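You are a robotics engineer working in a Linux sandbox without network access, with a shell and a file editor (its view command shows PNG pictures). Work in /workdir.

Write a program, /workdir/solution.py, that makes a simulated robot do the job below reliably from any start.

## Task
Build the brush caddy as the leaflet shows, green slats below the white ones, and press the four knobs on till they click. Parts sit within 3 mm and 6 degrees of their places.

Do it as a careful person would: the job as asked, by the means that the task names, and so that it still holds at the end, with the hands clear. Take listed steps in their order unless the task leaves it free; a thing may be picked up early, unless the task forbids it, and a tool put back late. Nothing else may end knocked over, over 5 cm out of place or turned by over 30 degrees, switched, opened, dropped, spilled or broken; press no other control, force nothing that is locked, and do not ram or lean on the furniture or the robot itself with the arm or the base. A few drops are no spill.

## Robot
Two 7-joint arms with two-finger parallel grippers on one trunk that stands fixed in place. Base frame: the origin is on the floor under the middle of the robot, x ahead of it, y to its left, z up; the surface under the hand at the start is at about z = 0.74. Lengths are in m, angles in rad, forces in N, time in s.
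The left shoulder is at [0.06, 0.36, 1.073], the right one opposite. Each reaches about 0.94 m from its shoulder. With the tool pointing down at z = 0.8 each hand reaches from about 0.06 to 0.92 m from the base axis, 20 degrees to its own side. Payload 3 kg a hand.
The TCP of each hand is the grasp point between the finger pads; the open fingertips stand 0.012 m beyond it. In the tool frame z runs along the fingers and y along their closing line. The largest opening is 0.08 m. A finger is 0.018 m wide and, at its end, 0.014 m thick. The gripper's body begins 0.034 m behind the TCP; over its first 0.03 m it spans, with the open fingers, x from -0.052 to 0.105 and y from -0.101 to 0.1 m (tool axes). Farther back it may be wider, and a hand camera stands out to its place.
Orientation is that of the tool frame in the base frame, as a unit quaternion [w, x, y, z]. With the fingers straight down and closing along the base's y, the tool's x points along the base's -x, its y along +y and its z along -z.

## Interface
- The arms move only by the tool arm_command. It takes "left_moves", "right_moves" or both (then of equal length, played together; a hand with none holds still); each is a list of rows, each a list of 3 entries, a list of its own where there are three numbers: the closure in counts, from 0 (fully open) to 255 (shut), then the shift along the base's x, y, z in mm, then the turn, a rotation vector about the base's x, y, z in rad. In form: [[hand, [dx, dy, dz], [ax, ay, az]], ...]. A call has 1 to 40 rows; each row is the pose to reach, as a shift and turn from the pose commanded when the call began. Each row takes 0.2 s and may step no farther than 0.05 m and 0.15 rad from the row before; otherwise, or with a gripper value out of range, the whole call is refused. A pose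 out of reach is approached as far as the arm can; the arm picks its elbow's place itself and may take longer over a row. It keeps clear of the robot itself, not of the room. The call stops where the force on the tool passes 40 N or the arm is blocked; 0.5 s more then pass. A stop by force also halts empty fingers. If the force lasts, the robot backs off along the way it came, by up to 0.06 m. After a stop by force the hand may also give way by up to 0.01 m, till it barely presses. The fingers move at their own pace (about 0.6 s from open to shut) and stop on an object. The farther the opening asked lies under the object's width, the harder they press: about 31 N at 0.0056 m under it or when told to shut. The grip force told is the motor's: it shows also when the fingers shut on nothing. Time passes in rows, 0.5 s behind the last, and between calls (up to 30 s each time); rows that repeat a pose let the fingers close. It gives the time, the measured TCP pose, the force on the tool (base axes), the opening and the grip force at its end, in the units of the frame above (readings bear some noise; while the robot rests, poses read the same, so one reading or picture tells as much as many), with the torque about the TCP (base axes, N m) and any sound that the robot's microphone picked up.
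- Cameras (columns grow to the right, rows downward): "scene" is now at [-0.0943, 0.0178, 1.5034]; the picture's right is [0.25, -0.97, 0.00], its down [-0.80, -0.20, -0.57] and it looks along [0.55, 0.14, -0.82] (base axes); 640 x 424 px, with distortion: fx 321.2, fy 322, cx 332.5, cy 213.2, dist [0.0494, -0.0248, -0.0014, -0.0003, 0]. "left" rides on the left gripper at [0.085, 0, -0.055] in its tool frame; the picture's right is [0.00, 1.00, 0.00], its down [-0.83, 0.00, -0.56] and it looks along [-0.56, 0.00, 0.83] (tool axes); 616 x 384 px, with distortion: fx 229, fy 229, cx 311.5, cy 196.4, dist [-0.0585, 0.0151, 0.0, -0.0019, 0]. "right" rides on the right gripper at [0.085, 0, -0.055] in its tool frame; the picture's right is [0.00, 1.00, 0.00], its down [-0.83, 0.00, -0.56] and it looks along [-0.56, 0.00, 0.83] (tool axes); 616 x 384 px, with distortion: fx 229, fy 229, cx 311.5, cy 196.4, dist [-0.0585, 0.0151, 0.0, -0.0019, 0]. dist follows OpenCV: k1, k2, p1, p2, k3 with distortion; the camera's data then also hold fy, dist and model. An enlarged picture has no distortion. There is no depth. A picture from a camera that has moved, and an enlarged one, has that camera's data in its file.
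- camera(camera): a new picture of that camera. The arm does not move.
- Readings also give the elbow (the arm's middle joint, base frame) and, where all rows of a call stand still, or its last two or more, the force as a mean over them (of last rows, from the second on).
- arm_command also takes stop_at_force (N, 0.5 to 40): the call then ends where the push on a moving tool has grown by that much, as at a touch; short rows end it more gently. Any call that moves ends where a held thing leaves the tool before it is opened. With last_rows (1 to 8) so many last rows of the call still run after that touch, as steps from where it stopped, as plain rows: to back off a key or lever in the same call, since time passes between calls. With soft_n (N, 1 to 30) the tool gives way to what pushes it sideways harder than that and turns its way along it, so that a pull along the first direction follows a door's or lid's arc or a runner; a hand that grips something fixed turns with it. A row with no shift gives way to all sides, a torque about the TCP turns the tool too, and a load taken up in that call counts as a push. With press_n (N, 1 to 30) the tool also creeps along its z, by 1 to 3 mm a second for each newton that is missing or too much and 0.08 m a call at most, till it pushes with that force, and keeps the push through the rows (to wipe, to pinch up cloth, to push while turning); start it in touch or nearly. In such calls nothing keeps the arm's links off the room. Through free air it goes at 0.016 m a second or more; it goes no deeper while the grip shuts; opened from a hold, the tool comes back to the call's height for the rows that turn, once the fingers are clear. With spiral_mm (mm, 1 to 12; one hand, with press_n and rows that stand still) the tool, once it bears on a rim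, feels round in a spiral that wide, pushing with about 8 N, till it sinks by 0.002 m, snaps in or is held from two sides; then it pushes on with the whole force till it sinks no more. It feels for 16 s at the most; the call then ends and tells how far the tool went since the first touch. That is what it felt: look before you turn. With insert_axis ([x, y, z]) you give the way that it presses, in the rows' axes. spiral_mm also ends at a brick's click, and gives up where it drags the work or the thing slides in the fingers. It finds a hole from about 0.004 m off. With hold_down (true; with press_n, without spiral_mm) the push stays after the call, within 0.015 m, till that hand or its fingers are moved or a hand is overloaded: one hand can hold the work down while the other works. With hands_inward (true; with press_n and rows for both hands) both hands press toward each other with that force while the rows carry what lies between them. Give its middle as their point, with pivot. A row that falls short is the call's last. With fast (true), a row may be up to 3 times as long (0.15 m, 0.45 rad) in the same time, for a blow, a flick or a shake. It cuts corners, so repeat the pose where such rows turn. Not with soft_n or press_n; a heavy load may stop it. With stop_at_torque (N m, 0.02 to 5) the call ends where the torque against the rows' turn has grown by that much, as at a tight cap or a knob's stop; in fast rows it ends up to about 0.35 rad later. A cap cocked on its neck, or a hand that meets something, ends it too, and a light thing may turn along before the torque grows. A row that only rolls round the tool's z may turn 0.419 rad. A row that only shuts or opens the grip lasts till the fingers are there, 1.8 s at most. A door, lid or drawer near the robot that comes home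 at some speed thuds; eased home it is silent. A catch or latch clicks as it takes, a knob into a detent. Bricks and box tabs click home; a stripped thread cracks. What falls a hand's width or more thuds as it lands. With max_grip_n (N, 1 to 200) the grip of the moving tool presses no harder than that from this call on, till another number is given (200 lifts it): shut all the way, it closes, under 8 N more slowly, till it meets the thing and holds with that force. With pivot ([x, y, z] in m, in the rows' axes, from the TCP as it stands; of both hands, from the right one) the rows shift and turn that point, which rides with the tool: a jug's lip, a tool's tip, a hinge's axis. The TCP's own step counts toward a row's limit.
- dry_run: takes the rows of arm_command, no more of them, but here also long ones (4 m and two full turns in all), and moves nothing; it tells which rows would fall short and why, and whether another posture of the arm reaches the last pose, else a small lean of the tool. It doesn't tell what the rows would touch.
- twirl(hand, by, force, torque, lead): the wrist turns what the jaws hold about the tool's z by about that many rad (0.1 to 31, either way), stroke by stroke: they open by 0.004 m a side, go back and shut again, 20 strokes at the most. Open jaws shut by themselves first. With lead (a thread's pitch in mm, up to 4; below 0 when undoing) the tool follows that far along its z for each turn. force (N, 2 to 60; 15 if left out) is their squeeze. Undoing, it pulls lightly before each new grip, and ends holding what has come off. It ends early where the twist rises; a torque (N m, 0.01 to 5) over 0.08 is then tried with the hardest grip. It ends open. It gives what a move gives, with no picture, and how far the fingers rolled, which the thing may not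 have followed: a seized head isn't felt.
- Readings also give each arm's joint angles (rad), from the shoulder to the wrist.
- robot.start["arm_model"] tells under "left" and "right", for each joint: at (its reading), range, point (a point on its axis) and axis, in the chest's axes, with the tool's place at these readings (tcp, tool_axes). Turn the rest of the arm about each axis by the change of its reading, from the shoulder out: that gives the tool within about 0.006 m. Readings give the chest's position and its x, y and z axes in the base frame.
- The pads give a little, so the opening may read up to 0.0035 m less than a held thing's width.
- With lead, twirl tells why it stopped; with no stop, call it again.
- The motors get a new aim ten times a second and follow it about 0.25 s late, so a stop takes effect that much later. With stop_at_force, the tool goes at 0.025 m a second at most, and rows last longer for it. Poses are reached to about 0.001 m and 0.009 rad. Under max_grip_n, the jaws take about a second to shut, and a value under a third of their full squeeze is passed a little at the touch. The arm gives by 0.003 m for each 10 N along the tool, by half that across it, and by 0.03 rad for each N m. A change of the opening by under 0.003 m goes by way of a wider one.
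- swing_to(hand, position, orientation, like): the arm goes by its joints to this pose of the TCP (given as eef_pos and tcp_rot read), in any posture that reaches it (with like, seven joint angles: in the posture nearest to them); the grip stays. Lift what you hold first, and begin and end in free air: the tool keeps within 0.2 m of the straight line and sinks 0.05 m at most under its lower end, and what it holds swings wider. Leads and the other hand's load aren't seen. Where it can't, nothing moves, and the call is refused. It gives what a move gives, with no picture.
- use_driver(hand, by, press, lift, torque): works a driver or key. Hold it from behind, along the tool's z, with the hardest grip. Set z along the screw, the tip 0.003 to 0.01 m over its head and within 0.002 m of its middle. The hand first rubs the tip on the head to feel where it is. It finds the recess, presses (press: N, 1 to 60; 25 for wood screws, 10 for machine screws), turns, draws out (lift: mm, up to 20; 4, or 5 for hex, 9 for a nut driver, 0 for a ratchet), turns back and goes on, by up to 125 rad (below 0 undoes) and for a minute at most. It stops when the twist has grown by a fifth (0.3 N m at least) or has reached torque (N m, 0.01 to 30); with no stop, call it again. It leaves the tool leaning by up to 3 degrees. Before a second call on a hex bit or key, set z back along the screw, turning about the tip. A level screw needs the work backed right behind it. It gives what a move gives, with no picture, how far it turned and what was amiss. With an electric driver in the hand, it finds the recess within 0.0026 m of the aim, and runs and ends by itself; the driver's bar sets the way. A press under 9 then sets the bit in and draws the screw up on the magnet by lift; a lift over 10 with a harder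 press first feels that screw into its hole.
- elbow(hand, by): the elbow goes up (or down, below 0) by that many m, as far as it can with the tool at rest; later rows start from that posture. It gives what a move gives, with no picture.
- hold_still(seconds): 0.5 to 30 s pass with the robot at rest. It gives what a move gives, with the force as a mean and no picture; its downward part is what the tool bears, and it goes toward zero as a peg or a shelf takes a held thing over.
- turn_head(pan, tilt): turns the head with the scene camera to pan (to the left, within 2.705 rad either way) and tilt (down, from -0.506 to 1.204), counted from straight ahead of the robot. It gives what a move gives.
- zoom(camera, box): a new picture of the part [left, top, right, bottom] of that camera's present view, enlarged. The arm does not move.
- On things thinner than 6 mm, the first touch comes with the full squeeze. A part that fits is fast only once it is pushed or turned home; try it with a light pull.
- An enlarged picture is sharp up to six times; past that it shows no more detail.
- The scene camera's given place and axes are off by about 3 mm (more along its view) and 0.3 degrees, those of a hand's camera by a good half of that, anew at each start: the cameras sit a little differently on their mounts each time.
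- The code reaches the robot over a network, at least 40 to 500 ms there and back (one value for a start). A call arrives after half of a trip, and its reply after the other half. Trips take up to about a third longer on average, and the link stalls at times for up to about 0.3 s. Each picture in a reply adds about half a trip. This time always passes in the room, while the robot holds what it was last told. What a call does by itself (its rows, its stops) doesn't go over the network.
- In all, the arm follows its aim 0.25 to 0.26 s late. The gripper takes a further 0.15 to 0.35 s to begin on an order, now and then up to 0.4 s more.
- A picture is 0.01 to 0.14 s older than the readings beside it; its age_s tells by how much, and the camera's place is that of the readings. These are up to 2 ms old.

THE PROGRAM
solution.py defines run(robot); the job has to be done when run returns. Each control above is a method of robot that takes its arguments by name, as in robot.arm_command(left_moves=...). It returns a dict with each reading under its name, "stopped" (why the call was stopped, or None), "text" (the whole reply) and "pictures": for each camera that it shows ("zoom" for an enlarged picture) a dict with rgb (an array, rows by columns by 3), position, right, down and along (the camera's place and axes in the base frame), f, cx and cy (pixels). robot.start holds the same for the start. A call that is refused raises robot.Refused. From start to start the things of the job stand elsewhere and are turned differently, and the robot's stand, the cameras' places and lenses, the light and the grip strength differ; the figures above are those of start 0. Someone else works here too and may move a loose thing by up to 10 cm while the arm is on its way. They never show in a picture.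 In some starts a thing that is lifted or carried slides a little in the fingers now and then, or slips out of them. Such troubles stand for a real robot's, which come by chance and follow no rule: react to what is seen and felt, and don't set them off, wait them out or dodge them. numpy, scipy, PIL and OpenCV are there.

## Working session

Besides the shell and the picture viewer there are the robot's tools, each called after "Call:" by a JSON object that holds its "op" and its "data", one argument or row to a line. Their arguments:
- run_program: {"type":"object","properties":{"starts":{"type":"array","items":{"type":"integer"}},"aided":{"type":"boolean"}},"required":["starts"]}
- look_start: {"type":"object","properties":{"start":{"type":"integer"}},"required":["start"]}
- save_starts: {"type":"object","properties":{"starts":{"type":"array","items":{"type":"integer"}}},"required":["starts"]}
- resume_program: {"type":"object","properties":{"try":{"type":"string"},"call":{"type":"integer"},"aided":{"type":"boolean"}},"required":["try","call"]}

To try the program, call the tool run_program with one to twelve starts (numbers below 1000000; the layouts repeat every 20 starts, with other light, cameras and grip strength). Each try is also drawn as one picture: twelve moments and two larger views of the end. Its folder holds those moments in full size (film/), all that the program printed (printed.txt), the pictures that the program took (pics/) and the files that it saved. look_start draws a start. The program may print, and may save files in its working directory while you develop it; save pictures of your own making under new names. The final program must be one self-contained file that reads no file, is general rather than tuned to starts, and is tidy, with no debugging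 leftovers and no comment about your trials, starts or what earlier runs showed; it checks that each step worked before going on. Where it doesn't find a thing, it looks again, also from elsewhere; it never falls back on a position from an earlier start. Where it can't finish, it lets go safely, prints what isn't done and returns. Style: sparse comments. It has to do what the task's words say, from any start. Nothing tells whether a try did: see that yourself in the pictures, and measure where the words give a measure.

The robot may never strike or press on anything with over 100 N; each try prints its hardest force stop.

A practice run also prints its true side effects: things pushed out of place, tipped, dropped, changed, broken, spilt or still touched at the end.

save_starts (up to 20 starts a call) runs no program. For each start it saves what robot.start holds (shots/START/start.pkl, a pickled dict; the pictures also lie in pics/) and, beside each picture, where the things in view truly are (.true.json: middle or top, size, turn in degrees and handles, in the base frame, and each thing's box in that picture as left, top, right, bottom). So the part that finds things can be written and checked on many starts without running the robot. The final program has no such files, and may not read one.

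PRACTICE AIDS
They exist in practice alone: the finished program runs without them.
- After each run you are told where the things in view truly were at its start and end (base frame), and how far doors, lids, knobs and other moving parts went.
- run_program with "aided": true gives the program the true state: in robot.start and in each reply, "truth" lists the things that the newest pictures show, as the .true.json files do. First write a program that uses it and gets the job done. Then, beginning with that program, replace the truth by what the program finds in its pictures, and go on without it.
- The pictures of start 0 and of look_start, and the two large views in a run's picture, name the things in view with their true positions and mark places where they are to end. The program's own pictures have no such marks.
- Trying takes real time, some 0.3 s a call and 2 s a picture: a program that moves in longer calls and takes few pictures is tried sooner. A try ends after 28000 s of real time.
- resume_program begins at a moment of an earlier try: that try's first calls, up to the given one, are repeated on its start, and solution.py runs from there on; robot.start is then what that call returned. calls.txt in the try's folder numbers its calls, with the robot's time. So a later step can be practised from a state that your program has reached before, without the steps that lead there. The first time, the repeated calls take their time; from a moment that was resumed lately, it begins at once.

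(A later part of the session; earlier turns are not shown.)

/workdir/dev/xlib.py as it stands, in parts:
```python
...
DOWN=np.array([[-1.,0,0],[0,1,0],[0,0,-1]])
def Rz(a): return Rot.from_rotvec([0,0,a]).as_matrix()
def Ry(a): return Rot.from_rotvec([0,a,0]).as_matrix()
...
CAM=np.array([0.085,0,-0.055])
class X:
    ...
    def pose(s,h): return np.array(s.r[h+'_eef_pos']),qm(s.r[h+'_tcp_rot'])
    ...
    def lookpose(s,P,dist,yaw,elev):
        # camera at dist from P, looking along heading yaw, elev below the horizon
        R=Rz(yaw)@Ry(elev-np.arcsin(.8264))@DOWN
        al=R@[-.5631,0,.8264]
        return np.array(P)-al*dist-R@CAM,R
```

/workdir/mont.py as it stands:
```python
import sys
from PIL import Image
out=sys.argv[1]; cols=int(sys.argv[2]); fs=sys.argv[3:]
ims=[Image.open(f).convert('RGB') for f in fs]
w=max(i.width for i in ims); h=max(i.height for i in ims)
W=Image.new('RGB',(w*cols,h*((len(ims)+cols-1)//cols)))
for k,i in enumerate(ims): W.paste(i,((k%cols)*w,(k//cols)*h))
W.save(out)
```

```bash
cd /workdir; grep -v -e joint -e elbow -e chest -e "head pan" -e '^left_' runs/006_start0/printed.txt | cut -c1-900 | head -42; grep "move left" runs/006_start0/printed.txt; d=runs/006_start0; python3 mont.py pics/m.png 2 $d/p0.png $d/p180.png $d/hb.png $d/hs.png
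```

```text
move left t 2.6 err [-1.2 -0.8  0.3] [-0.004 -0.004 -0.002] F [-0.1, -0.5, -0.9] w 0.0799 None
{'stopped': None, 'text': 'right hand would fall short: row 3, 4 (row 3: the arm is stretched; short by 0.475 m and 0.0 rad; another posture of the arm reaches the last pose)', 'right hand would fall short': 'row 3, 4 (row 3: the arm is stretched; short by 0.475 m and 0.0 rad; another posture of the arm reaches the last pose)', 'truth': [{'name': 'caddy floor', 'centre': [0.423, 0.174, 0.799], 'size': [0.214, 0.146, 0.118], 'yaw': -4.0, 'tilt': 0, 'foot_top_z': [0.74, 0.858]}, {'name': 'grooved post', 'centre': [0.416, -0.24, 0.782], 'size': [0.03, 0.03, 0.085], 'yaw': 97.0, 'tilt': 0, 'foot_top_z': [0.74, 0.825]}, {'name': 'grooved post', 'centre': [0.564, -0.238, 0.782], 'size': [0.03, 0.03, 0.085], 'yaw': 140.0, 'tilt': 0, 'foot_top_z': [0.74, 0.825]}, {'name': 'grooved post', 'centre': [0.452, -0.151, 0.782], 'size': [0.03, 0.03, 0.085], 'yaw': 143.0, 'tilt': 0, 'foot_top_z': [0.74, 
{'stopped': None, 'text': 'every row is in reach', 'every row is in reach': '', 'truth': [{'name': 'caddy floor', 'centre': [0.423, 0.174, 0.799], 'size': [0.214, 0.146, 0.118], 'yaw': -4.0, 'tilt': 0, 'foot_top_z': [0.74, 0.858]}, {'name': 'grooved post', 'centre': [0.416, -0.24, 0.782], 'size': [0.03, 0.03, 0.085], 'yaw': 97.0, 'tilt': 0, 'foot_top_z': [0.74, 0.825]}, {'name': 'grooved post', 'centre': [0.564, -0.238, 0.782], 'size': [0.03, 0.03, 0.085], 'yaw': 140.0, 'tilt': 0, 'foot_top_z': [0.74, 0.825]}, {'name': 'grooved post', 'centre': [0.452, -0.151, 0.782], 'size': [0.03, 0.03, 0.085], 'yaw': 143.0, 'tilt': 0, 'foot_top_z': [0.74, 0.825]}, {'name': 'grooved post', 'centre': [0.365, -0.172, 0.782], 'size': [0.03, 0.03, 0.085], 'yaw': 149.0, 'tilt': 0, 'foot_top_z': [0.74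, 0.825]}, {'name': 'long slat', 'centre': [0.371, 0.542, 0.746], 'size': [0.165, 0.012, 0.042], 'yaw': -4.0,
post 143 -4
move right t 7.5 err [0.3 0.1 0.1] [-0.004  0.001  0.003] F [0.1, -0.6, -0.4] w 0.0611 None
move right t 9.2 err [-1.7 -1.3 -1. ] [ 0.006 -0.002 -0.003] F [-0.3, -0.8, -0.5] w 0.0611 None
move right t 10.2 err [0.4 0.6 0.4] [-0.002 -0.006 -0.003] F [0.4, -0.5, 0.4] w 0.0611 None
move right t 11.3 err [ 0.6 -0.7  0.5] [0.003 0.008 0.007] F [0.4, 0.9, -0.3] w 0.0611 None
move right t 12.3 err [0.1 0.1 0.3] [-0.004 -0.005 -0.002] F [0.6, 0.1, 0.5] w 0.0611 None
move right t 14.3 err [0. 0. 0.] [0. 0. 0.] F [0.8, -0.1, 0.2] w 0.03 None
30.8
move right t 16.2 err [-1.3  0.5  0.3] [ 0.001  0.004 -0.003] F [-0.6, 0.5, 0.3] w 0.0301 None
move right t 20.7 err [ 2.  -0.9  0. ] [ 0.004 -0.002  0.008] F [0.4, 0.2, 0.3] w 0.0301 None
move right t 21.9 err [ 0.3 -0.1 -0.1] [-0.006  0.006 -0.006] F [0.2, -0.4, -0.1] w 0.0301 None
move right t 22.8 err [-0.2  0.5 -0.5] [-0.004 -0.004  0.002] F [0.4, -0.5, 0.4] w 0.0301 None
move right t 23.8 err [-0.3  0.4 -0.5] [ 0.004 -0.     0.002] F [0.1, -0.2, -0.7] w 0.0301 None
move right t 26.1 err [-0.6  0.1 99.7] [ 0.004 -0.     0.002] F [-0.3, -1.4, -0.9] w 0.0301 stopped in row 1 (right hand): the force on the tool changed by as much as was asked; the commanded pose now lies on the row's line, as far along as the tool got
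clock: 26.1
right_eef_pos: [0.3268, 0.1227, 0.9267]
right_tcp_rot: [0.0, 0.034, 0.999, 0.002]
right_wrist_force: [-0.3, -1.4, -0.9]
right_torque: [0.03, -0.02, -0.01]
right_grip_width: 0.0301
right_gripper_force: 30.2
stopped in row 1 (right hand): the force on the tool changed by as much as was asked; the commanded pose now lies on the row's line, as far along as the tool got
move right t 27.4 err [0.  0.1 0.1] [0. 0. 0.] F [0.1, -0.1, -0.9] w 0.0607 None
move right t 28.6 err [-1.  1.  1.] [ 0.004 -0.002  0.002] F [0.1, 0.1, -0.9] w 0.0607 None
post 59 -4
move right t 31.7 err [2.3 1.3 0.2] [ 0.    -0.004 -0.009] F [-1.0, 0.1, 0.7] w 0.0607 None
move right t 33.4 err [-1.1  0.  -0.5] [-0.002  0.003  0.001] F [-1.0, 0.1, -0.2] w 0.0607 None
move right t 35.1 err [-0.1 -1.1 -0.6] [-0.002  0.003 -0.   ] F [-0.8, 0.6, 0.4] w 0.0607 None
move right t 36.2 err [-0.6  0.3  0.6] [ 0.    -0.004 -0.   ] F [-0.2, -0.2, 0.9] w 0.0607 None
move right t 37.2 err [ 0.3 -0.5  0.4] [-0.002  0.003 -0.   ] F [0.7, -0.5, 0.0] w 0.0607 None
move right t 38.7 err [ 0.2  0.3 -0.3] [ 0.002  0.001 -0.   ] F [0.1, 0.0, 1.2] w 0.0296 None
31.1
move right t 40.5 err [-1.1  2.2 -0.8] [ 0.001 -0.002  0.001] F [-0.3, 0.1, -1.4] w 0.0296 None
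move right t 42.8 err [-1.  -4.2 -0.5] [ 0.004 -0.    -0.   ] F [0.2, 0.0, -0.7] w 0.0296 None
move right t 44.0 err [0.3 0.8 0.3] [-0.006 -0.004  0.002] F [-0.1, -0.4, -0.1] w 0.0296 None
move right t 44.9 err [ 0.3  0.8 -0. ] [0.    0.006 0.004] F [0.4, -0.2, 0.0] w 0.0296 None
move right t 45.9 err [ 0.6 -0.   0.2] [ 0.004 -0.002  0.002] F [-0.1, 0.2, 0.5] w 0.0296 None
move right t 51.7 err [-1.4 -0.9  4.2] [-0.    -0.002 -0.006] F [-0.4, -1.0, 5.2] w 0.0296 None
clock: 51.7
move left t 2.6 err [-1.2 -0.8  0.3] [-0.004 -0.004 -0.002] F [-0.1, -0.5, -0.9] w 0.0799 None
move left t 116.3 err [-0.5  2.3  1.3] [-0.004 -0.002  0.004] F [-1.3, -0.9, 0.8] w 0.058 None
move left t 118.2 err [ 1.1 -2.2 -0.6] [ 0.006  0.004 -0.006] F [0.6, 1.0, 0.0] w 0.058 None
move left t 119.2 err [-0.4  0.5 -0.5] [-0.004  0.     0.004] F [-0.8, 0.3, -1.1] w 0.058 None
move left t 120.3 err [-0.7 -0.3 -1.3] [-0.002  0.     0.004] F [-2.0, -0.1, 3.0] w 0.058 None
move left t 121.3 err [ 0.1  0.2 -0.1] [-0.002  0.    -0.004] F [0.1, 0.5, -0.4] w 0.058 None
move left t 123.2 err [0.  0.1 0.2] [ 0.006  0.002 -0.   ] F [0.6, 1.1, -0.2] w 0.0 None
move left t 125.6 err [ 0.9  1.  -0.1] [ 0.004 -0.004 -0.004] F [0.8, 0.1, -0.6] w 0.0 None
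move left t 129.3 err [-1.2  1.  -0.1] [-0.003  0.004  0.   ] F [1.0, -0.9, -0.6] w 0.0 None
move left t 137.7 err [0. 0. 0.] [0. 0. 0.] F [-0.2, 0.1, -0.3] w 0.0582 None
move left t 139.1 err [ 1.  -1.8  2.4] [0.004 0.002 0.004] F [1.0, -0.9, 0.6] w 0.0582 None
```

View /workdir/pics/m.png

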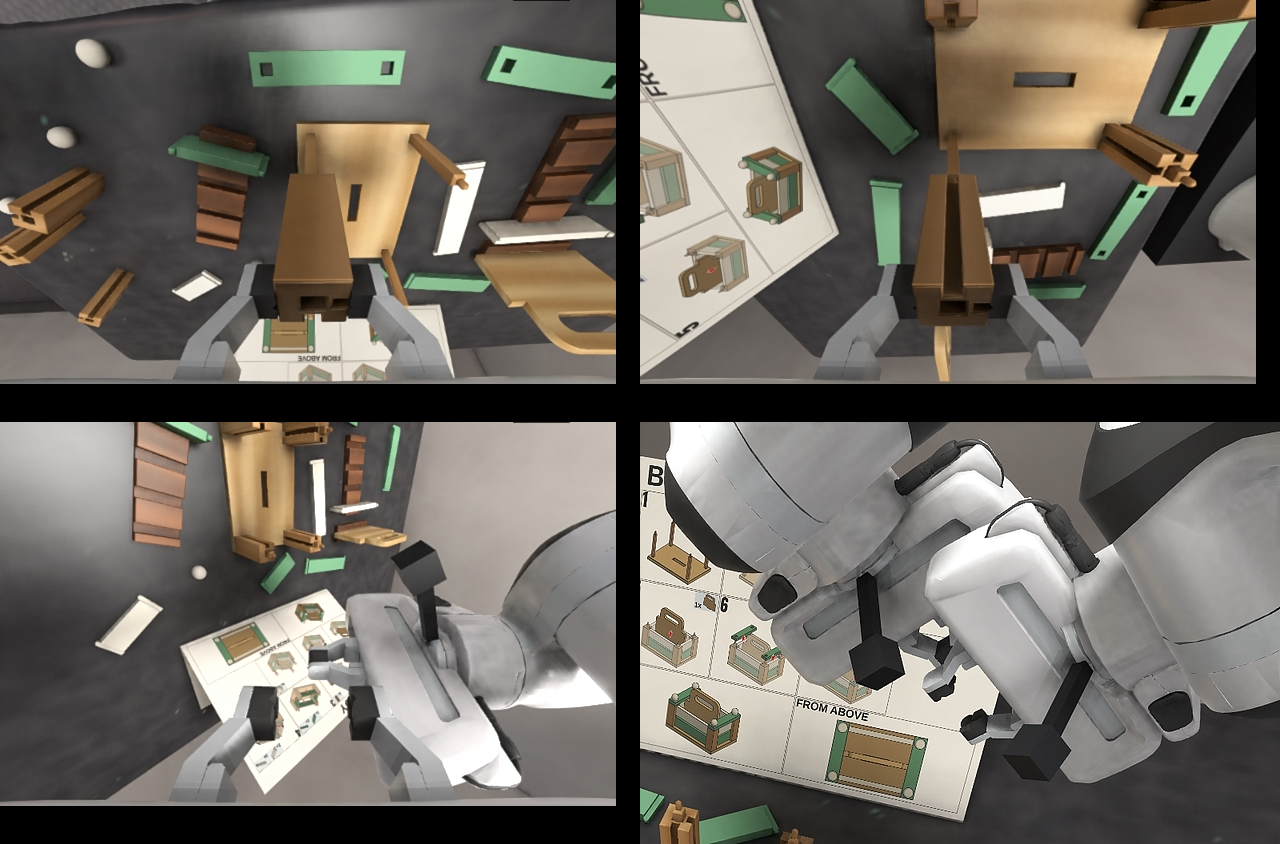

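```bash
cd /workdir
cat > dev/e4.py <<'E'
def run(robot):
    x=X(robot); d=np.radians
    truth={}
    def note(r):
        for t in r.get('truth',[]): truth[(t['name'],tuple(t['centre']))]=t
    note(robot.start)
    cmd={h:x.pose(h) for h in ('left','right')}
    def go(**tg):
        n=1;dd={}
        for h,(p,R) in tg.items():
            dp=np.array(p)-cmd[h][0]; w=Rot.from_matrix(R@cmd[h][1].T).as_rotvec(); dd[h]=(dp,w)
            n=max(n,int(np.ceil(np.linalg.norm(dp)/.045)),int(np.ceil(np.linalg.norm(w)/.14)))
            cmd[h]=(np.array(p,float),R)
        x.r=robot.arm_command(**{h+'_moves':[[0,list(map(float,dp*1000*min(i,n)/n)),list(map(float,w*min(i,n)/n))] for i in range(1,n+2)] for h,(dp,w) in dd.items()})
        for h in tg:
            p,R=x.pose(h); print(h,x.r['clock'],np.round((p-cmd[h][0])*1000,1),np.round(Rot.from_matrix(R@cmd[h][1].T).as_rotvec(),3),x.r[h+'_joint angles'],x.r['stopped'])
    views=[]
    def snap(h,box,tag):
        r=robot.zoom(camera=h,box=box); note(r)
        views.append(dict(tag=tag,hand=h,pic=r['pictures']['zoom'],read={k:v for k,v in x.r.items() if k not in('pictures','truth')},keys=list(r.keys())))
    go(**{h:([*cmd[h][0][:2],1.13],DOWN) for h in cmd})
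    R=Ry(d(22))@DOWN
    def cp(cx,cy): return (np.array([cx,cy,1.17])-R@CAM,R)
    for a,b in [((.36,.42),(.36,-.14)),((.62,.42),(.62,-.14)),((.62,.14),(.62,-.42)),((.36,.14),(.36,-.42))]:
        go(left=cp(*a),right=cp(*b))
        for h in cmd: snap(h,[0,0,616,384],'survey')
    F=np.array([t['centre'] for t in truth.values() if t['name']=='caddy floor'][0]); F[2]=0.77
    park={'left':([0.3,0.52,1.15],DOWN),'right':([0.3,-0.52,1.15],DOWN)}
    for h,o,s in (('left','right',1),('right','left',-1)):
        for k,(yaw,el) in enumerate(((40*s,85),(-35*s,55),(-110*s,75),(-175*s,85))):
            tg={h:x.lookpose(F,0.33,d(yaw),d(el))}
            if k==0:
                if h=='right': go(left=([0.4,0.45,1.15],Rz(d(-90))@DOWN))
                tg[o]=park[o]
            go(**tg); snap(h,[170,110,452,286],'calib')
    pickle.dump(dict(views=views,truth=list(truth.values()),start=robot.start),open('data.pkl','wb'))
E
cat dev/xlib.py dev/e4.py > solution.py
```

```text
(no output)
```

Call:
{"op": "run_program", "data": {
  "starts": [20,21,22,23],
  "aided": true
}}

```text
start 20: the program ran to its end; ended at 37 s after 30 calls; force stops 0; side effects: none; picture: runs/007_start20/film.png
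truly, at the start (base frame, m): caddy floor middle [0.423, 0.174, 0.799], turned -4.0 degrees; grooved post middle [0.416, -0.24, 0.782], turned 97.0 degrees; grooved post middle [0.564, -0.238, 0.782], turned 140.0 degrees; grooved post middle [0.452, -0.151, 0.782], turned 143.0 degrees; grooved post middle [0.365, -0.172, 0.782], turned 149.0 degrees; long slat middle [0.371, 0.542, 0.746], turned -4.0 degrees; long slat middle [0.623, 0.36, 0.746], turned -101.0 degrees; long slat middle [0.479, 0.45, 0.765], turned -90.0 degrees; long slat middle [0.457, 0.325, 0.746], turned 5.0 degrees; short slat middle [0.335, 0.026, 0.765], turned -111.0 degrees; short slat middle [0.599, 0.192, 0.746], turned 123.0 degrees; short slat middle [0.596, -0.108, 0.746], turned -57.0 degrees; short slat middle [0.278, -0.281, 0.746], turned -41.0 degrees; handle board middle [0.546, 0.463, 0.821], turned -92.0 degrees; top rail middle [0.277, 0.378, 0.746], turned 170.0 degrees; top rail middle [0.26, 0.143, 0.746], turned -3.0 degrees
truly, at the end (base frame, m): caddy floor middle [0.423, 0.174, 0.799], turned -4.0 degrees; grooved post middle [0.416, -0.24, 0.782], turned 97.0 degrees; grooved post middle [0.564, -0.238, 0.782], turned 140.0 degrees; grooved post middle [0.452, -0.151, 0.782], turned 143.0 degrees; grooved post middle [0.365, -0.172, 0.782], turned 149.0 degrees; long slat middle [0.371, 0.542, 0.746], turned -4.0 degrees; long slat middle [0.623, 0.36, 0.746], turned -101.0 degrees; long slat middle [0.479, 0.45, 0.765], turned -90.0 degrees; long slat middle [0.457, 0.325, 0.746], turned 5.0 degrees; short slat middle [0.335, 0.026, 0.765], turned -111.0 degrees; short slat middle [0.599, 0.192, 0.746], turned 123.0 degrees; short slat middle [0.596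, -0.108, 0.746], turned -57.0 degrees; short slat middle [0.278, -0.281, 0.746], turned -41.0 degrees; handle board middle [0.546, 0.463, 0.821], turned -92.0 degrees; top rail middle [0.277, 0.378, 0.746], turned 170.0 degrees; top rail middle [0.26, 0.143, 0.746], turned -3.0 degrees
left 1.4 [-0.9  1.4  0.3] [ 0.    -0.002  0.   ] [0.194, -0.241, 0.096, 2.182, 0.024, 1.199, 0.278] None
right 1.4 [-0.5 -0.7  0.5] [0. 0. 0.] [0.11, -0.264, 0.082, 2.203, 0.023, 1.201, 0.183] None
left 3.5 [-0.5 -0.1 -0.1] [ 0.    -0.002  0.002] [0.021, -0.337, -0.145, 2.339, -0.087, 1.518, -0.084] None
right 3.5 [-0.7 -0.1  0.1] [-0.004 -0.002  0.003] [0.237, -0.19, 0.222, 2.197, 0.201, 1.484, 0.393] None
left 5.8 [-0.  -0.4  0. ] [ 0.    -0.002  0.   ] [0.01, 0.503, -0.131, 1.281, 0.021, 1.744, -0.117] None
right 5.8 [ 0.9 -0.2 -0.7] [-0.004 -0.002  0.003] [0.208, 0.656, 0.157, 1.04, 0.03, 1.812, 0.349] None
left 8.4 [-0.8  0.1 -0.9] [ 0.    -0.002  0.002] [0.293, 0.641, 0.016, 1.059, 0.106, 1.806, 0.316] None
right 8.4 [ 0.9 -0.6  0.6] [-0.004 -0.002  0.003] [-0.099, 0.503, 0.021, 1.274, -0.044, 1.745, -0.082] None
left 10.7 [-1.   0.3 -1.1] [ 0.    -0.002  0.002] [0.374, -0.188, 0.093, 2.203, 0.185, 1.473, 0.412] None
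right 10.7 [ 0.4  0.3 -0.5] [-0.004 -0.002  0.003] [-0.127, -0.332, -0.007, 2.339, -0.056, 1.513, -0.122] None
left 12.9 [-0.1  0.  -0.4] [ 0.003 -0.    -0.003] [0.258, -0.147, 0.003, 2.395, 0.436, 1.237, 0.742] None
right 12.9 [-1.2  0.6 -0.3] [ 0.     0.002 -0.004] [-0.271, -0.915, -0.23, 2.613, -0.183, 1.435, -0.384] None
left 15.7 [ 0.2  0.5 -0.2] [-0.001 -0.004 -0.003] [0.426, -0.682, -0.002, 2.937, 0.002, 0.873, -0.19] None
left 18.6 [-0.2  0.4 -0.3] [ 0.002  0.004 -0.002] [0.559, -0.307, -0.023, 2.573, -0.408, 0.984, -1.14] None
left 21.3 [-0.2  0.  -0.3] [ 0.003 -0.003 -0.002] [0.637, -0.538, -0.131, 2.882, -0.81, 0.489, -1.876] None
left 24.6 [-0.1  0.   0.6] [-0.004 -0.001 -0.   ] [0.293, -0.738, -0.431, 2.473, -0.288, 1.367, -1.546] None
right 28.7 [-1.   0.9 -0.5] [-0.004  0.     0.003] [0.23, 0.456, 0.684, 1.78, 0.269, 1.026, 1.415] None
left 28.7 [-0.4  0.4  0.1] [-0.002 -0.006  0.   ] [-0.265, -0.915, -0.239, 2.613, -0.187, 1.429, -0.386] None
right 31.6 [-0.4  0.4 -0. ] [-0.004  0.001  0.003] [0.25, 0.15, 0.81, 2.169, -0.15, 0.867, 0.538] None
right 34.5 [ 0.1  0.4 -0.3] [ 0.002 -0.004  0.002] [0.374, 0.581, 0.82, 1.578, -0.649, 1.454, -0.583] None
right 37.1 [ 0.  -0.   0.2] [-0.001 -0.001  0.004] [0.225, 0.426, 0.97, 1.927, -1.016, 1.037, -1.351] None

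start 21: the program ran to its end; ended at 39 s after 30 calls; force stops 0; side effects: none; picture: runs/007_start21/film.png
truly, at the start (base frame, m): caddy floor middle [0.625, 0.077, 0.799], turned -88.0 degrees; grooved post middle [0.741, -0.036, 0.782], turned -144.0 degrees; grooved post middle [0.405, -0.376, 0.782], turned 61.0 degrees; grooved post middle [0.786, 0.06, 0.782], turned -138.0 degrees; grooved post middle [0.445, -0.231, 0.782], turned 168.0 degrees; long slat middle [0.491, 0.3, 0.765], turned -90.0 degrees; long slat middle [0.583, 0.3, 0.765], turned -90.0 degrees; long slat middle [0.796, 0.293, 0.746], turned -101.0 degrees; long slat middle [0.418, 0.309, 0.746], turned -125.0 degrees; short slat middle [0.626, -0.321, 0.746], turned -85.0 degrees; short slat middle [0.746, -0.192, 0.746], turned -161.0 degrees; short slat middle [0.417, -0.119, 0.746], turned -166.0 degrees; short slat middle [0.507, -0.239, 0.761], turned 91.0 degrees; handle board middle [0.7, 0.32, 0.821], turned -87.0 degrees; top rail middle [0.397, 0.129, 0.746], turned -1.0 degrees; top rail middle [0.443, -0.021, 0.746], turned 128.0 degrees
truly, at the end (base frame, m): caddy floor middle [0.625, 0.077, 0.799], turned -88.0 degrees; grooved post middle [0.741, -0.036, 0.782], turned -144.0 degrees; grooved post middle [0.405, -0.376, 0.782], turned 61.0 degrees; grooved post middle [0.786, 0.06, 0.782], turned -138.0 degrees; grooved post middle [0.445, -0.231, 0.782], turned 168.0 degrees; long slat middle [0.491, 0.3, 0.765], turned -90.0 degrees; long slat middle [0.583, 0.3, 0.765], turned -90.0 degrees; long slat middle [0.796, 0.293, 0.746], turned -101.0 degrees; long slat middle [0.418, 0.309, 0.746], turned -125.0 degrees; short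 slat middle [0.626, -0.321, 0.746], turned -85.0 degrees; short slat middle [0.746, -0.192, 0.746], turned -161.0 degrees; short slat middle [0.417, -0.119, 0.746], turned -166.0 degrees; short slat middle [0.507, -0.239, 0.761], turned 91.0 degrees; handle board middle [0.7, 0.32, 0.821], turned -87.0 degrees; top rail middle [0.397, 0.129, 0.746], turned -1.0 degrees; top rail middle [0.443, -0.021, 0.746], turned 128.0 degrees
left 1.0 [-0.2 -0.1 -0.8] [0. 0. 0.] [0.143, -0.003, 0.061, 1.922, 0.0, 1.223, 0.204] None
right 1.0 [ 0.1  0.4 -0.6] [0. 0. 0.] [0.0, -0.169, 0.063, 2.11, 0.012, 1.201, 0.059] None
left 3.1 [-0.8 -2.4  0.3] [ 0.004 -0.002 -0.001] [-0.009, -0.339, -0.112, 2.34, -0.08, 1.518, -0.089] None
right 3.1 [-1.7 -1.9 -1.2] [ 0.002  0.    -0.002] [0.183, -0.199, 0.267, 2.206, 0.215, 1.48, 0.38] None
left 5.4 [-3.  -2.6 -5. ] [ 0.004  0.    -0.003] [-0.009, 0.487, -0.098, 1.316, 0.002, 1.724, -0.106] None
right 5.4 [-2.3 -0.8  1.2] [ 0.002  0.    -0.002] [0.176, 0.641, 0.202, 1.068, 0.014, 1.805, 0.365] None
left 8.0 [-1.5 -1.  -1.2] [-0.002  0.     0.   ] [0.276, 0.641, 0.047, 1.061, 0.094, 1.805, 0.323] None
right 8.0 [-2.9  2.5 -2.6] [ 0.002 -0.002 -0.   ] [-0.131, 0.487, 0.065, 1.306, -0.054, 1.731, -0.065] None
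left 10.5 [1.9 0.2 0.5] [-0.002  0.    -0.002] [0.342, -0.182, 0.119, 2.192, 0.188, 1.48, 0.405] None
right 10.5 [-1.6 -0.3 -0.4] [ 0.002 -0.002 -0.   ] [-0.169, -0.337, 0.028, 2.344, -0.042, 1.515, -0.134] None
left 12.7 [-0.9  3.6  0.2] [ 0.004  0.    -0.005] [0.267, 0.492, 0.052, 1.536, 0.403, 1.415, 0.887] None
right 12.7 [-1.9 -0.6 -1.4] [ 0.    -0.002  0.002] [-0.321, -0.909, -0.201, 2.618, -0.159, 1.422, -0.422] None
left 15.7 [-0.2  0.2 -0.2] [0.002 0.002 0.002] [0.297, 0.047, 0.14, 2.248, -0.009, 0.836, -0.168] None
left 18.6 [-0.9 -0.1 -0.4] [ 0.002  0.004 -0.   ] [0.326, 0.342, 0.209, 1.78, -0.445, 1.133, -1.182] None
left 21.4 [ 0.6  0.  -0. ] [ 0.001  0.001 -0.002] [0.223, 0.143, 0.274, 2.183, -0.707, 0.482, -1.99] None
left 24.7 [-2.6 -3.3 -2.6] [-0.003 -0.003  0.003] [-0.058, -0.682, -0.157, 2.498, -0.098, 1.319, -1.724] None
right 29.5 [-2.7 -1.9 -0.4] [-0.002 -0.002 -0.   ] [0.23, 0.754, 0.429, 1.203, 0.199, 1.393, 1.223] None
left 29.5 [ 0.4 -1.1 -0.4] [ 0.004 -0.004 -0.002] [-0.578, -0.888, -0.005, 2.62, -0.003, 1.405, -0.581] None
right 33.2 [ 0.1 -0.9  0.6] [0.002 0.001 0.001] [0.115, 0.316, 0.588, 1.941, -0.215, 0.934, 0.195] None
right 36.1 [ 0.2  1.3 -1.4] [-0.     0.003  0.001] [0.318, 0.724, 0.583, 1.269, -0.677, 1.449, -0.958] None
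right 38.9 [-0.7  0.1  0.4] [-0.005  0.003  0.003] [0.091, 0.499, 0.745, 1.778, -0.993, 0.857, -1.71] None

start 22: the program ran to its end; ended at 41 s after 30 calls; force stops 0; side effects: none; picture: runs/007_start22/film.png
truly, at the start (base frame, m): caddy floor middle [0.622, 0.046, 0.799], turned 87.0 degrees; grooved post middle [0.404, -0.406, 0.782], turned 109.0 degrees; grooved post middle [0.466, -0.162, 0.782], turned -15.0 degrees; grooved post middle [0.793, 0.063, 0.782], turned -95.0 degrees; grooved post middle [0.517, -0.409, 0.782], turned 119.0 degrees; long slat middle [0.788, 0.208, 0.746], turned 92.0 degrees; long slat middle [0.546, 0.279, 0.765], turned -85.0 degrees; long slat middle [0.591, 0.283, 0.765], turned -85.0 degrees; long slat middle [0.429, 0.418, 0.746], turned 35.0 degrees; short slat middle [0.436, -0.291, 0.746], turned 118.0 degrees; short slat middle [0.757, -0.087, 0.746], turned -68.0 degrees; short slat middle [0.645, -0.36, 0.746], turned 120.0 degrees; short slat middle [0.573, -0.184, 0.765], turned -108.0 degrees; handle board middle [0.699, 0.333, 0.821], turned -88.0 degrees; top rail middle [0.411, 0.14, 0.746], turned 12.0 degrees; top rail middle [0.385, -0.065, 0.746], turned 0.0 degrees
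truly, at the end (base frame, m): caddy floor middle [0.622, 0.046, 0.799], turned 87.0 degrees; grooved post middle [0.404, -0.406, 0.782], turned 109.0 degrees; grooved post middle [0.466, -0.162, 0.782], turned -15.0 degrees; grooved post middle [0.793, 0.063, 0.782], turned -95.0 degrees; grooved post middle [0.517, -0.409, 0.782], turned 119.0 degrees; long slat middle [0.788, 0.208, 0.746], turned 92.0 degrees; long slat middle [0.546, 0.279, 0.765], turned -85.0 degrees; long slat middle [0.591, 0.283, 0.765], turned -85.0 degrees; long slat middle [0.429, 0.418, 0.746], turned 35.0 degrees; short slat middle [0.436, -0.291, 0.746], turned 118.0 degrees; short slat middle [0.757, -0.087, 0.746], turned -68.0 degrees; short slat middle [0.645, -0.36, 0.746], turned 120.0 degrees; short slat middle [0.573, -0.184, 0.765], turned -108.0 degrees; handle board middle [0.699, 0.333, 0.821], turned -88.0 degrees; top rail middle [0.411, 0.14, 0.746], turned 12.0 degrees; top rail middle [0.385, -0.065, 0.746], turned 0.0 degrees
left 1.4 [2.  1.4 2.6] [0. 0. 0.] [0.058, -0.099, 0.04, 2.026, 0.003, 1.215, 0.096] None
right 1.4 [0.3 0.  0.6] [0. 0. 0.] [0.173, -0.01, 0.079, 1.927, 0.0, 1.225, 0.251] None
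left 3.5 [ 2.1 -0.1  1.7] [ 0.001  0.    -0.004] [-0.044, -0.328, -0.084, 2.328, -0.073, 1.522, -0.105] None
right 3.5 [ 1.9 -1.7  0.8] [ 0.004  0.    -0.001] [0.274, -0.187, 0.178, 2.192, 0.199, 1.484, 0.393] None
left 6.2 [ 4.3  4.7 -2.3] [ 0.001  0.    -0.004] [-0.042, 0.52, -0.07, 1.255, -0.009, 1.749, -0.112] None
right 6.2 [-0.4  1.4 -3.4] [ 0.004  0.    -0.001] [0.23, 0.648, 0.12, 1.059, 0.058, 1.799, 0.342] None
left 9.2 [ 1.6 -0.1 -1.4] [ 0.002  0.    -0.002] [0.258, 0.656, 0.072, 1.037, 0.075, 1.815, 0.326] None
right 9.2 [ 1.8  1.6 -1.6] [-0.002  0.003  0.   ] [-0.072, 0.508, -0.016, 1.271, -0.028, 1.747, -0.086] None
left 11.9 [-1.1  0.8 -0.2] [ 0.001  0.    -0.004] [0.316, -0.19, 0.145, 2.201, 0.19, 1.48, 0.4] None
right 11.9 [ 0.5 -0.5  1.2] [-0.002  0.     0.   ] [-0.093, -0.33, -0.04, 2.332, -0.063, 1.522, -0.112] None
left 14.5 [ 3.1  1.1 -1.3] [0.003 0.    0.001] [0.278, 0.532, 0.096, 1.482, 0.398, 1.405, 0.948] None
right 14.5 [0.2 2.4 0.2] [0.002 0.    0.   ] [-0.237, -0.92, -0.248, 2.611, -0.197, 1.438, -0.365] None
left 17.7 [ 0.6 -0.4  0.7] [-0.002  0.001 -0.005] [0.302, 0.079, 0.188, 2.208, -0.016, 0.845, -0.115] None
left 20.9 [-0.1 -0.3 -1. ] [ 0.003  0.003 -0.003] [0.339, 0.391, 0.255, 1.712, -0.464, 1.178, -1.138] None
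left 23.8 [ 0.1  0.4 -0.5] [ 0.003 -0.001  0.002] [0.227, 0.183, 0.33, 2.129, -0.744, 0.534, -1.923] None
left 27.3 [-0.4  2.1 -1. ] [-0.004  0.001 -0.   ] [-0.112, -0.663, -0.124, 2.484, -0.075, 1.321, -1.763] None
right 31.3 [ 0.9 -0.2 -0. ] [-0.002 -0.002 -0.002] [0.239, 0.682, 0.339, 1.288, 0.269, 1.386, 1.152] None
left 31.3 [0.1 0.  0.9] [ 0.004 -0.004  0.   ] [-0.606, -0.885, 0.014, 2.615, 0.01, 1.407, -0.599] None
right 34.5 [-0.7  0.  -0.3] [0.    0.    0.003] [0.199, 0.23, 0.449, 2.03, -0.127, 0.895, 0.105] None
right 37.7 [ 1.1 -0.2  2.1] [ 0.002 -0.001  0.001] [0.316, 0.606, 0.482, 1.415, -0.592, 1.36, -1.0] None
right 40.6 [1.  0.2 0.4] [-0.    -0.003  0.   ] [0.124, 0.391, 0.627, 1.885, -0.913, 0.749, -1.751] None

start 23: the program ran to its end; ended at 37 s after 30 calls; force stops 0; side effects: none; picture: runs/007_start23/film.png
truly, at the start (base frame, m): caddy floor middle [0.462, 0.116, 0.799], turned -88.0 degrees; grooved post middle [0.587, 0.022, 0.782], turned -65.0 degrees; grooved post middle [0.544, -0.236, 0.782], turned -162.0 degrees; grooved post middle [0.295, -0.29, 0.782], turned -93.0 degrees; grooved post middle [0.471, -0.222, 0.782], turned 117.0 degrees; long slat middle [0.385, 0.39, 0.765], turned -87.0 degrees; long slat middle [0.477, 0.395, 0.765], turned -87.0 degrees; long slat middle [0.657, 0.167, 0.746], turned 127.0 degrees; long slat middle [0.431, 0.392, 0.765], turned -87.0 degrees; short slat middle [0.397, -0.216, 0.746], turned 107.0 degrees; short slat middle [0.325, -0.062, 0.746], turned 92.0 degrees; short slat middle [0.66, 0.002, 0.746], turned 104.0 degrees; short slat middle [0.658, -0.137, 0.746], turned -105.0 degrees; handle board middle [0.612, 0.359, 0.821], turned -118.0 degrees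; top rail middle [0.327, 0.356, 0.746], turned 5.0 degrees; top rail middle [0.322, 0.157, 0.746], turned 180.0 degrees
truly, at the end (base frame, m): caddy floor middle [0.462, 0.116, 0.799], turned -88.0 degrees; grooved post middle [0.587, 0.022, 0.782], turned -65.0 degrees; grooved post middle [0.544, -0.236, 0.782], turned -162.0 degrees; grooved post middle [0.295, -0.29, 0.782], turned -93.0 degrees; grooved post middle [0.471, -0.222, 0.782], turned 117.0 degrees; long slat middle [0.385, 0.39, 0.765], turned -87.0 degrees; long slat middle [0.477, 0.395, 0.765], turned -87.0 degrees; long slat middle [0.657, 0.167, 0.746], turned 127.0 degrees; long slat middle [0.431, 0.392, 0.765], turned -87.0 degrees; short slat middle [0.397, -0.216, 0.746], turned 107.0 degrees; short slat middle [0.325, -0.062, 0.746], turned 92.0 degrees; short slat middle [0.66, 0.002, 0.746], turned 104.0 degrees; short slat middle [0.658, -0.137, 0.746], turned -105.0 degrees; handle board middle [0.612, 0.359, 0.821], turned -118.0 degrees; top rail middle [0.327, 0.356, 0.746], turned 5.0 degrees; top rail middle [0.322, 0.157, 0.746], turned 180.0 degrees
left 1.6 [-0.6  0.2 -0.3] [0. 0. 0.] [0.166, -0.382, 0.103, 2.316, 0.042, 1.206, 0.246] None
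right 1.6 [-0.5 -0.2 -0.5] [0. 0. 0.] [0.244, -0.016, 0.08, 1.936, 0.002, 1.222, 0.326] None
left 3.4 [-0.   0.3  0.4] [-0.002 -0.002  0.   ] [0.01, -0.337, -0.136, 2.337, -0.084, 1.518, -0.089] None
right 3.4 [ 0.2 -0.4  0.1] [ 0.002  0.003 -0.   ] [0.314, -0.187, 0.147, 2.196, 0.194, 1.482, 0.403] None
left 5.7 [-0.7  0.3 -0.5] [ 0.    -0.004  0.   ] [0.002, 0.497, -0.122, 1.288, 0.016, 1.738, -0.117] None
right 5.7 [-0.6 -1.   0.1] [ 0.002  0.    -0.002] [0.25, 0.644, 0.086, 1.052, 0.073, 1.81, 0.333] None
left 8.3 [-0.6 -0.5  0.1] [ 0.    -0.002  0.   ] [0.288, 0.642, 0.026, 1.056, 0.101, 1.808, 0.318] None
right 8.3 [-0.1  0.8 -0.2] [ 0.002  0.    -0.002] [-0.051, 0.501, -0.047, 1.279, -0.012, 1.745, -0.094] None
left 10.7 [-0.3 -0.1  0.8] [ 0.    -0.004  0.   ] [0.363, -0.188, 0.101, 2.197, 0.185, 1.478, 0.41] None
right 10.7 [ 0.5  0.7 -1. ] [ 0.002  0.    -0.002] [-0.065, -0.33, -0.066, 2.337, -0.066, 1.517, -0.105] None
left 12.9 [-0.2  0.2  0.3] [0.003 0.    0.001] [0.297, 0.005, 0.056, 2.222, 0.464, 1.223, 0.824] None
right 12.9 [ 0.4  0.1 -0.7] [ 0.002 -0.002  0.004] [-0.218, -0.922, -0.269, 2.611, -0.213, 1.436, -0.358] None
left 15.7 [ 0.2  0.1 -0.1] [ 0.003 -0.003  0.002] [0.449, -0.445, 0.086, 2.765, 0.047, 0.806, -0.117] None
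left 18.6 [-0.6  0.3  0.6] [-0.  0.  0.] [0.522, -0.119, 0.079, 2.372, -0.375, 1.007, -1.1] None
left 21.4 [-0.5  0.  -0.3] [ 0.002 -0.001  0.   ] [0.572, -0.309, 0.019, 2.69, -0.747, 0.461, -1.838] None
left 24.6 [-0.1  0.6 -0.2] [-0.004  0.004  0.003] [0.204, -0.712, -0.368, 2.475, -0.239, 1.354, -1.595] None
right 28.4 [-0.6 -0.5  0.3] [ 0.001  0.006 -0.002] [0.23, 0.379, 0.538, 1.817, 0.36, 1.094, 1.262] None
left 28.4 [ 0.1 -0.1  0.2] [-0.006  0.002 -0.002] [-0.332, -0.897, -0.188, 2.609, -0.145, 1.426, -0.429] None
right 31.3 [-0.2  0.2 -0.1] [-0.004 -0.001  0.003] [0.274, 0.038, 0.651, 2.269, -0.042, 0.834, 0.339] None
right 34.2 [0.  0.1 0.3] [0.001 0.002 0.001] [0.354, 0.433, 0.658, 1.716, -0.541, 1.335, -0.73] None
right 36.9 [ 0.3  0.9 -0.5] [-0.003 -0.001  0.002] [0.258, 0.241, 0.756, 2.068, -0.878, 0.838, -1.489] None
```

```bash
cd /workdir; ls runs; cat runs/*start20/printed.txt
```

```text
002_start1
003_start0
004_start0
005_start0
006_start0
007_start20
007_start21
007_start22
007_start23
left 1.4 [-0.9  1.4  0.3] [ 0.    -0.002  0.   ] [0.194, -0.241, 0.096, 2.182, 0.024, 1.199, 0.278] None
right 1.4 [-0.5 -0.7  0.5] [0. 0. 0.] [0.11, -0.264, 0.082, 2.203, 0.023, 1.201, 0.183] None
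left 3.5 [-0.5 -0.1 -0.1] [ 0.    -0.002  0.002] [0.021, -0.337, -0.145, 2.339, -0.087, 1.518, -0.084] None
right 3.5 [-0.7 -0.1  0.1] [-0.004 -0.002  0.003] [0.237, -0.19, 0.222, 2.197, 0.201, 1.484, 0.393] None
left 5.8 [-0.  -0.4  0. ] [ 0.    -0.002  0.   ] [0.01, 0.503, -0.131, 1.281, 0.021, 1.744, -0.117] None
right 5.8 [ 0.9 -0.2 -0.7] [-0.004 -0.002  0.003] [0.208, 0.656, 0.157, 1.04, 0.03, 1.812, 0.349] None
left 8.4 [-0.8  0.1 -0.9] [ 0.    -0.002  0.002] [0.293, 0.641, 0.016, 1.059, 0.106, 1.806, 0.316] None
right 8.4 [ 0.9 -0.6  0.6] [-0.004 -0.002  0.003] [-0.099, 0.503, 0.021, 1.274, -0.044, 1.745, -0.082] None
left 10.7 [-1.   0.3 -1.1] [ 0.    -0.002  0.002] [0.374, -0.188, 0.093, 2.203, 0.185, 1.473, 0.412] None
right 10.7 [ 0.4  0.3 -0.5] [-0.004 -0.002  0.003] [-0.127, -0.332, -0.007, 2.339, -0.056, 1.513, -0.122] None
left 12.9 [-0.1  0.  -0.4] [ 0.003 -0.    -0.003] [0.258, -0.147, 0.003, 2.395, 0.436, 1.237, 0.742] None
right 12.9 [-1.2  0.6 -0.3] [ 0.     0.002 -0.004] [-0.271, -0.915, -0.23, 2.613, -0.183, 1.435, -0.384] None
left 15.7 [ 0.2  0.5 -0.2] [-0.001 -0.004 -0.003] [0.426, -0.682, -0.002, 2.937, 0.002, 0.873, -0.19] None
left 18.6 [-0.2  0.4 -0.3] [ 0.002  0.004 -0.002] [0.559, -0.307, -0.023, 2.573, -0.408, 0.984, -1.14] None
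left 21.3 [-0.2  0.  -0.3] [ 0.003 -0.003 -0.002] [0.637, -0.538, -0.131, 2.882, -0.81, 0.489, -1.876] None
left 24.6 [-0.1  0.   0.6] [-0.004 -0.001 -0.   ] [0.293, -0.738, -0.431, 2.473, -0.288, 1.367, -1.546] None
right 28.7 [-1.   0.9 -0.5] [-0.004  0.     0.003] [0.23, 0.456, 0.684, 1.78, 0.269, 1.026, 1.415] None
left 28.7 [-0.4  0.4  0.1] [-0.002 -0.006  0.   ] [-0.265, -0.915, -0.239, 2.613, -0.187, 1.429, -0.386] None
right 31.6 [-0.4  0.4 -0. ] [-0.004  0.001  0.003] [0.25, 0.15, 0.81, 2.169, -0.15, 0.867, 0.538] None
right 34.5 [ 0.1  0.4 -0.3] [ 0.002 -0.004  0.002] [0.374, 0.581, 0.82, 1.578, -0.649, 1.454, -0.583] None
right 37.1 [ 0.  -0.   0.2] [-0.001 -0.001  0.004] [0.225, 0.426, 0.97, 1.927, -1.016, 1.037, -1.351] None
```

```bash
cd /workdir; cat > dev/e5.py <<'E'
def run(robot):
    x=X(robot); d=np.radians; L=open('log.txt','w')
    h='left'; cmd=list(x.pose(h))
    def rep(t):
        p,R=x.pose(h); print(t,x.r['clock'],np.round((p-cmd[0])*1000,1),np.round(Rot.from_matrix(R@cmd[1].T).as_rotvec()*1000),x.r[h+'_wrist_force'],x.r['stopped'],file=L,flush=True)
    def go(p,R,step=.045,hold=0,ease=False,**kw):
        dp=np.array(p)-cmd[0]; w=Rot.from_matrix(R@cmd[1].T).as_rotvec()
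        n=max(1,int(np.ceil(np.linalg.norm(dp)/step)),int(np.ceil(np.linalg.norm(w)/.14)))
        s=[min(i,n)/n for i in range(1,n+1+hold)]
        if ease: n=int(n*1.6)+1; s=[(1-np.cos(np.pi*min(i,n)/n))/2 for i in range(1,n+1+hold)]
        cmd[:]=np.array(p,float),R
        x.r=robot.arm_command(**{h+'_moves':[[0,list(map(float,dp*1000*t)),list(map(float,w*t))] for t in s]},**kw)
    go([.4,.42,1.1],DOWN);rep('big')
    go([.68,.42,1.1],DOWN);rep('big')
    for i in range(3): x.r=robot.hold_still(seconds=0.5); rep(' still')
    go(cmd[0],cmd[1]);rep(' zero')
    go([.4,.42,1.1],DOWN,hold=3);rep('big hold3')
    go([.68,.42,1.1],DOWN,ease=True);rep('big ease')
    x.r=robot.hold_still(seconds=0.5); rep(' still')
    go([.68,.15,1.1],Rz(-1)@DOWN,ease=True);rep('big ease')
    x.r=robot.hold_still(seconds=0.5); rep(' still')
    for i in range(4): go(cmd[0]+[0,0,-.01],cmd[1]); rep('10mm')
    for i in range(4): go(cmd[0]+[0,0,.01],cmd[1],step=.003); rep('10mm slow')
    for i in range(4): go(cmd[0]+[0.0005,0,0],cmd[1]); rep('.5mm')
    for i in range(3): go(cmd[0]+[0,0.002,0],cmd[1]); rep('2mm')
    for i in range(3): go(cmd[0]+[0,0,-.02],cmd[1],stop_at_force=5); rep('guard')
    go([.3,.2,.95],DOWN,ease=True);rep('big ease')
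    go([.42,.2,.85],DOWN,ease=True);rep('big ease')
    x.r=robot.arm_command(left_moves=[[255,[0,0,0],[0,0,0]]]);rep('shut')
    def gd(dz,n,**kw):
        x.r=robot.arm_command(left_moves=[[255,[0,0,dz*i/n],[0,0,0]] for i in range(1,n+1)],**kw); print(dz,kw,x.r['clock'],x.r['left_eef_pos'],x.r['left_wrist_force'],x.r['stopped'],file=L,flush=True)
    gd(-80,4); gd(-30,6,stop_at_force=4); gd(0,2); gd(10,1); gd(-20,10,stop_at_force=4); gd(-3,3);gd(-3,3); gd(10,1); gd(0,3,press_n=10); gd(0,3); gd(10,1)
E
cat dev/xlib.py dev/e5.py > solution.py
```

```text
(no output)
```

Call:
{"op": "run_program", "data": {
  "starts": [21]
}}

```text
start 21: the program ran to its end; ended at 58 s after 43 calls; force stops 0; side effects: none; picture: runs/008_start21/film.png
truly, at the start (base frame, m): caddy floor middle [0.625, 0.077, 0.799], turned -88.0 degrees; grooved post middle [0.741, -0.036, 0.782], turned -144.0 degrees; grooved post middle [0.405, -0.376, 0.782], turned 61.0 degrees; grooved post middle [0.786, 0.06, 0.782], turned -138.0 degrees; grooved post middle [0.445, -0.231, 0.782], turned 168.0 degrees; long slat middle [0.491, 0.3, 0.765], turned -90.0 degrees; long slat middle [0.583, 0.3, 0.765], turned -90.0 degrees; long slat middle [0.796, 0.293, 0.746], turned -101.0 degrees; long slat middle [0.418, 0.309, 0.746], turned -125.0 degrees; short slat middle [0.626, -0.321, 0.746], turned -85.0 degrees; short slat middle [0.746, -0.192, 0.746], turned -161.0 degrees; short slat middle [0.417, -0.119, 0.746], turned -166.0 degrees; short slat middle [0.507, -0.239, 0.761], turned 91.0 degrees; handle board middle [0.7, 0.32, 0.821], turned -87.0 degrees; top rail middle [0.397, 0.129, 0.746], turned -1.0 degrees; top rail middle [0.443, -0.021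, 0.746], turned 128.0 degrees
truly, at the end (base frame, m): caddy floor middle [0.625, 0.077, 0.799], turned -88.0 degrees; grooved post middle [0.741, -0.036, 0.782], turned -144.0 degrees; grooved post middle [0.405, -0.376, 0.782], turned 61.0 degrees; grooved post middle [0.786, 0.06, 0.782], turned -138.0 degrees; grooved post middle [0.445, -0.231, 0.782], turned 168.0 degrees; long slat middle [0.491, 0.3, 0.765], turned -90.0 degrees; long slat middle [0.583, 0.3, 0.765], turned -90.0 degrees; long slat middle [0.796, 0.293, 0.746], turned -101.0 degrees; long slat middle [0.418, 0.309, 0.746], turned -125.0 degrees; short slat middle [0.626, -0.321, 0.746], turned -85.0 degrees; short slat middle [0.746, -0.192, 0.746], turned -161.0 degrees; short slat middle [0.417, -0.119, 0.746], turned -166.0 degrees; short slat middle [0.507, -0.239, 0.761], turned 91.0 degrees; handle board middle [0.7, 0.32, 0.821], turned -87.0 degrees; top rail middle [0.396, 0.129, 0.746], turned -1.0 degrees; top rail middle [0.443, -0.021, 0.746], turned 128.0 degrees
```

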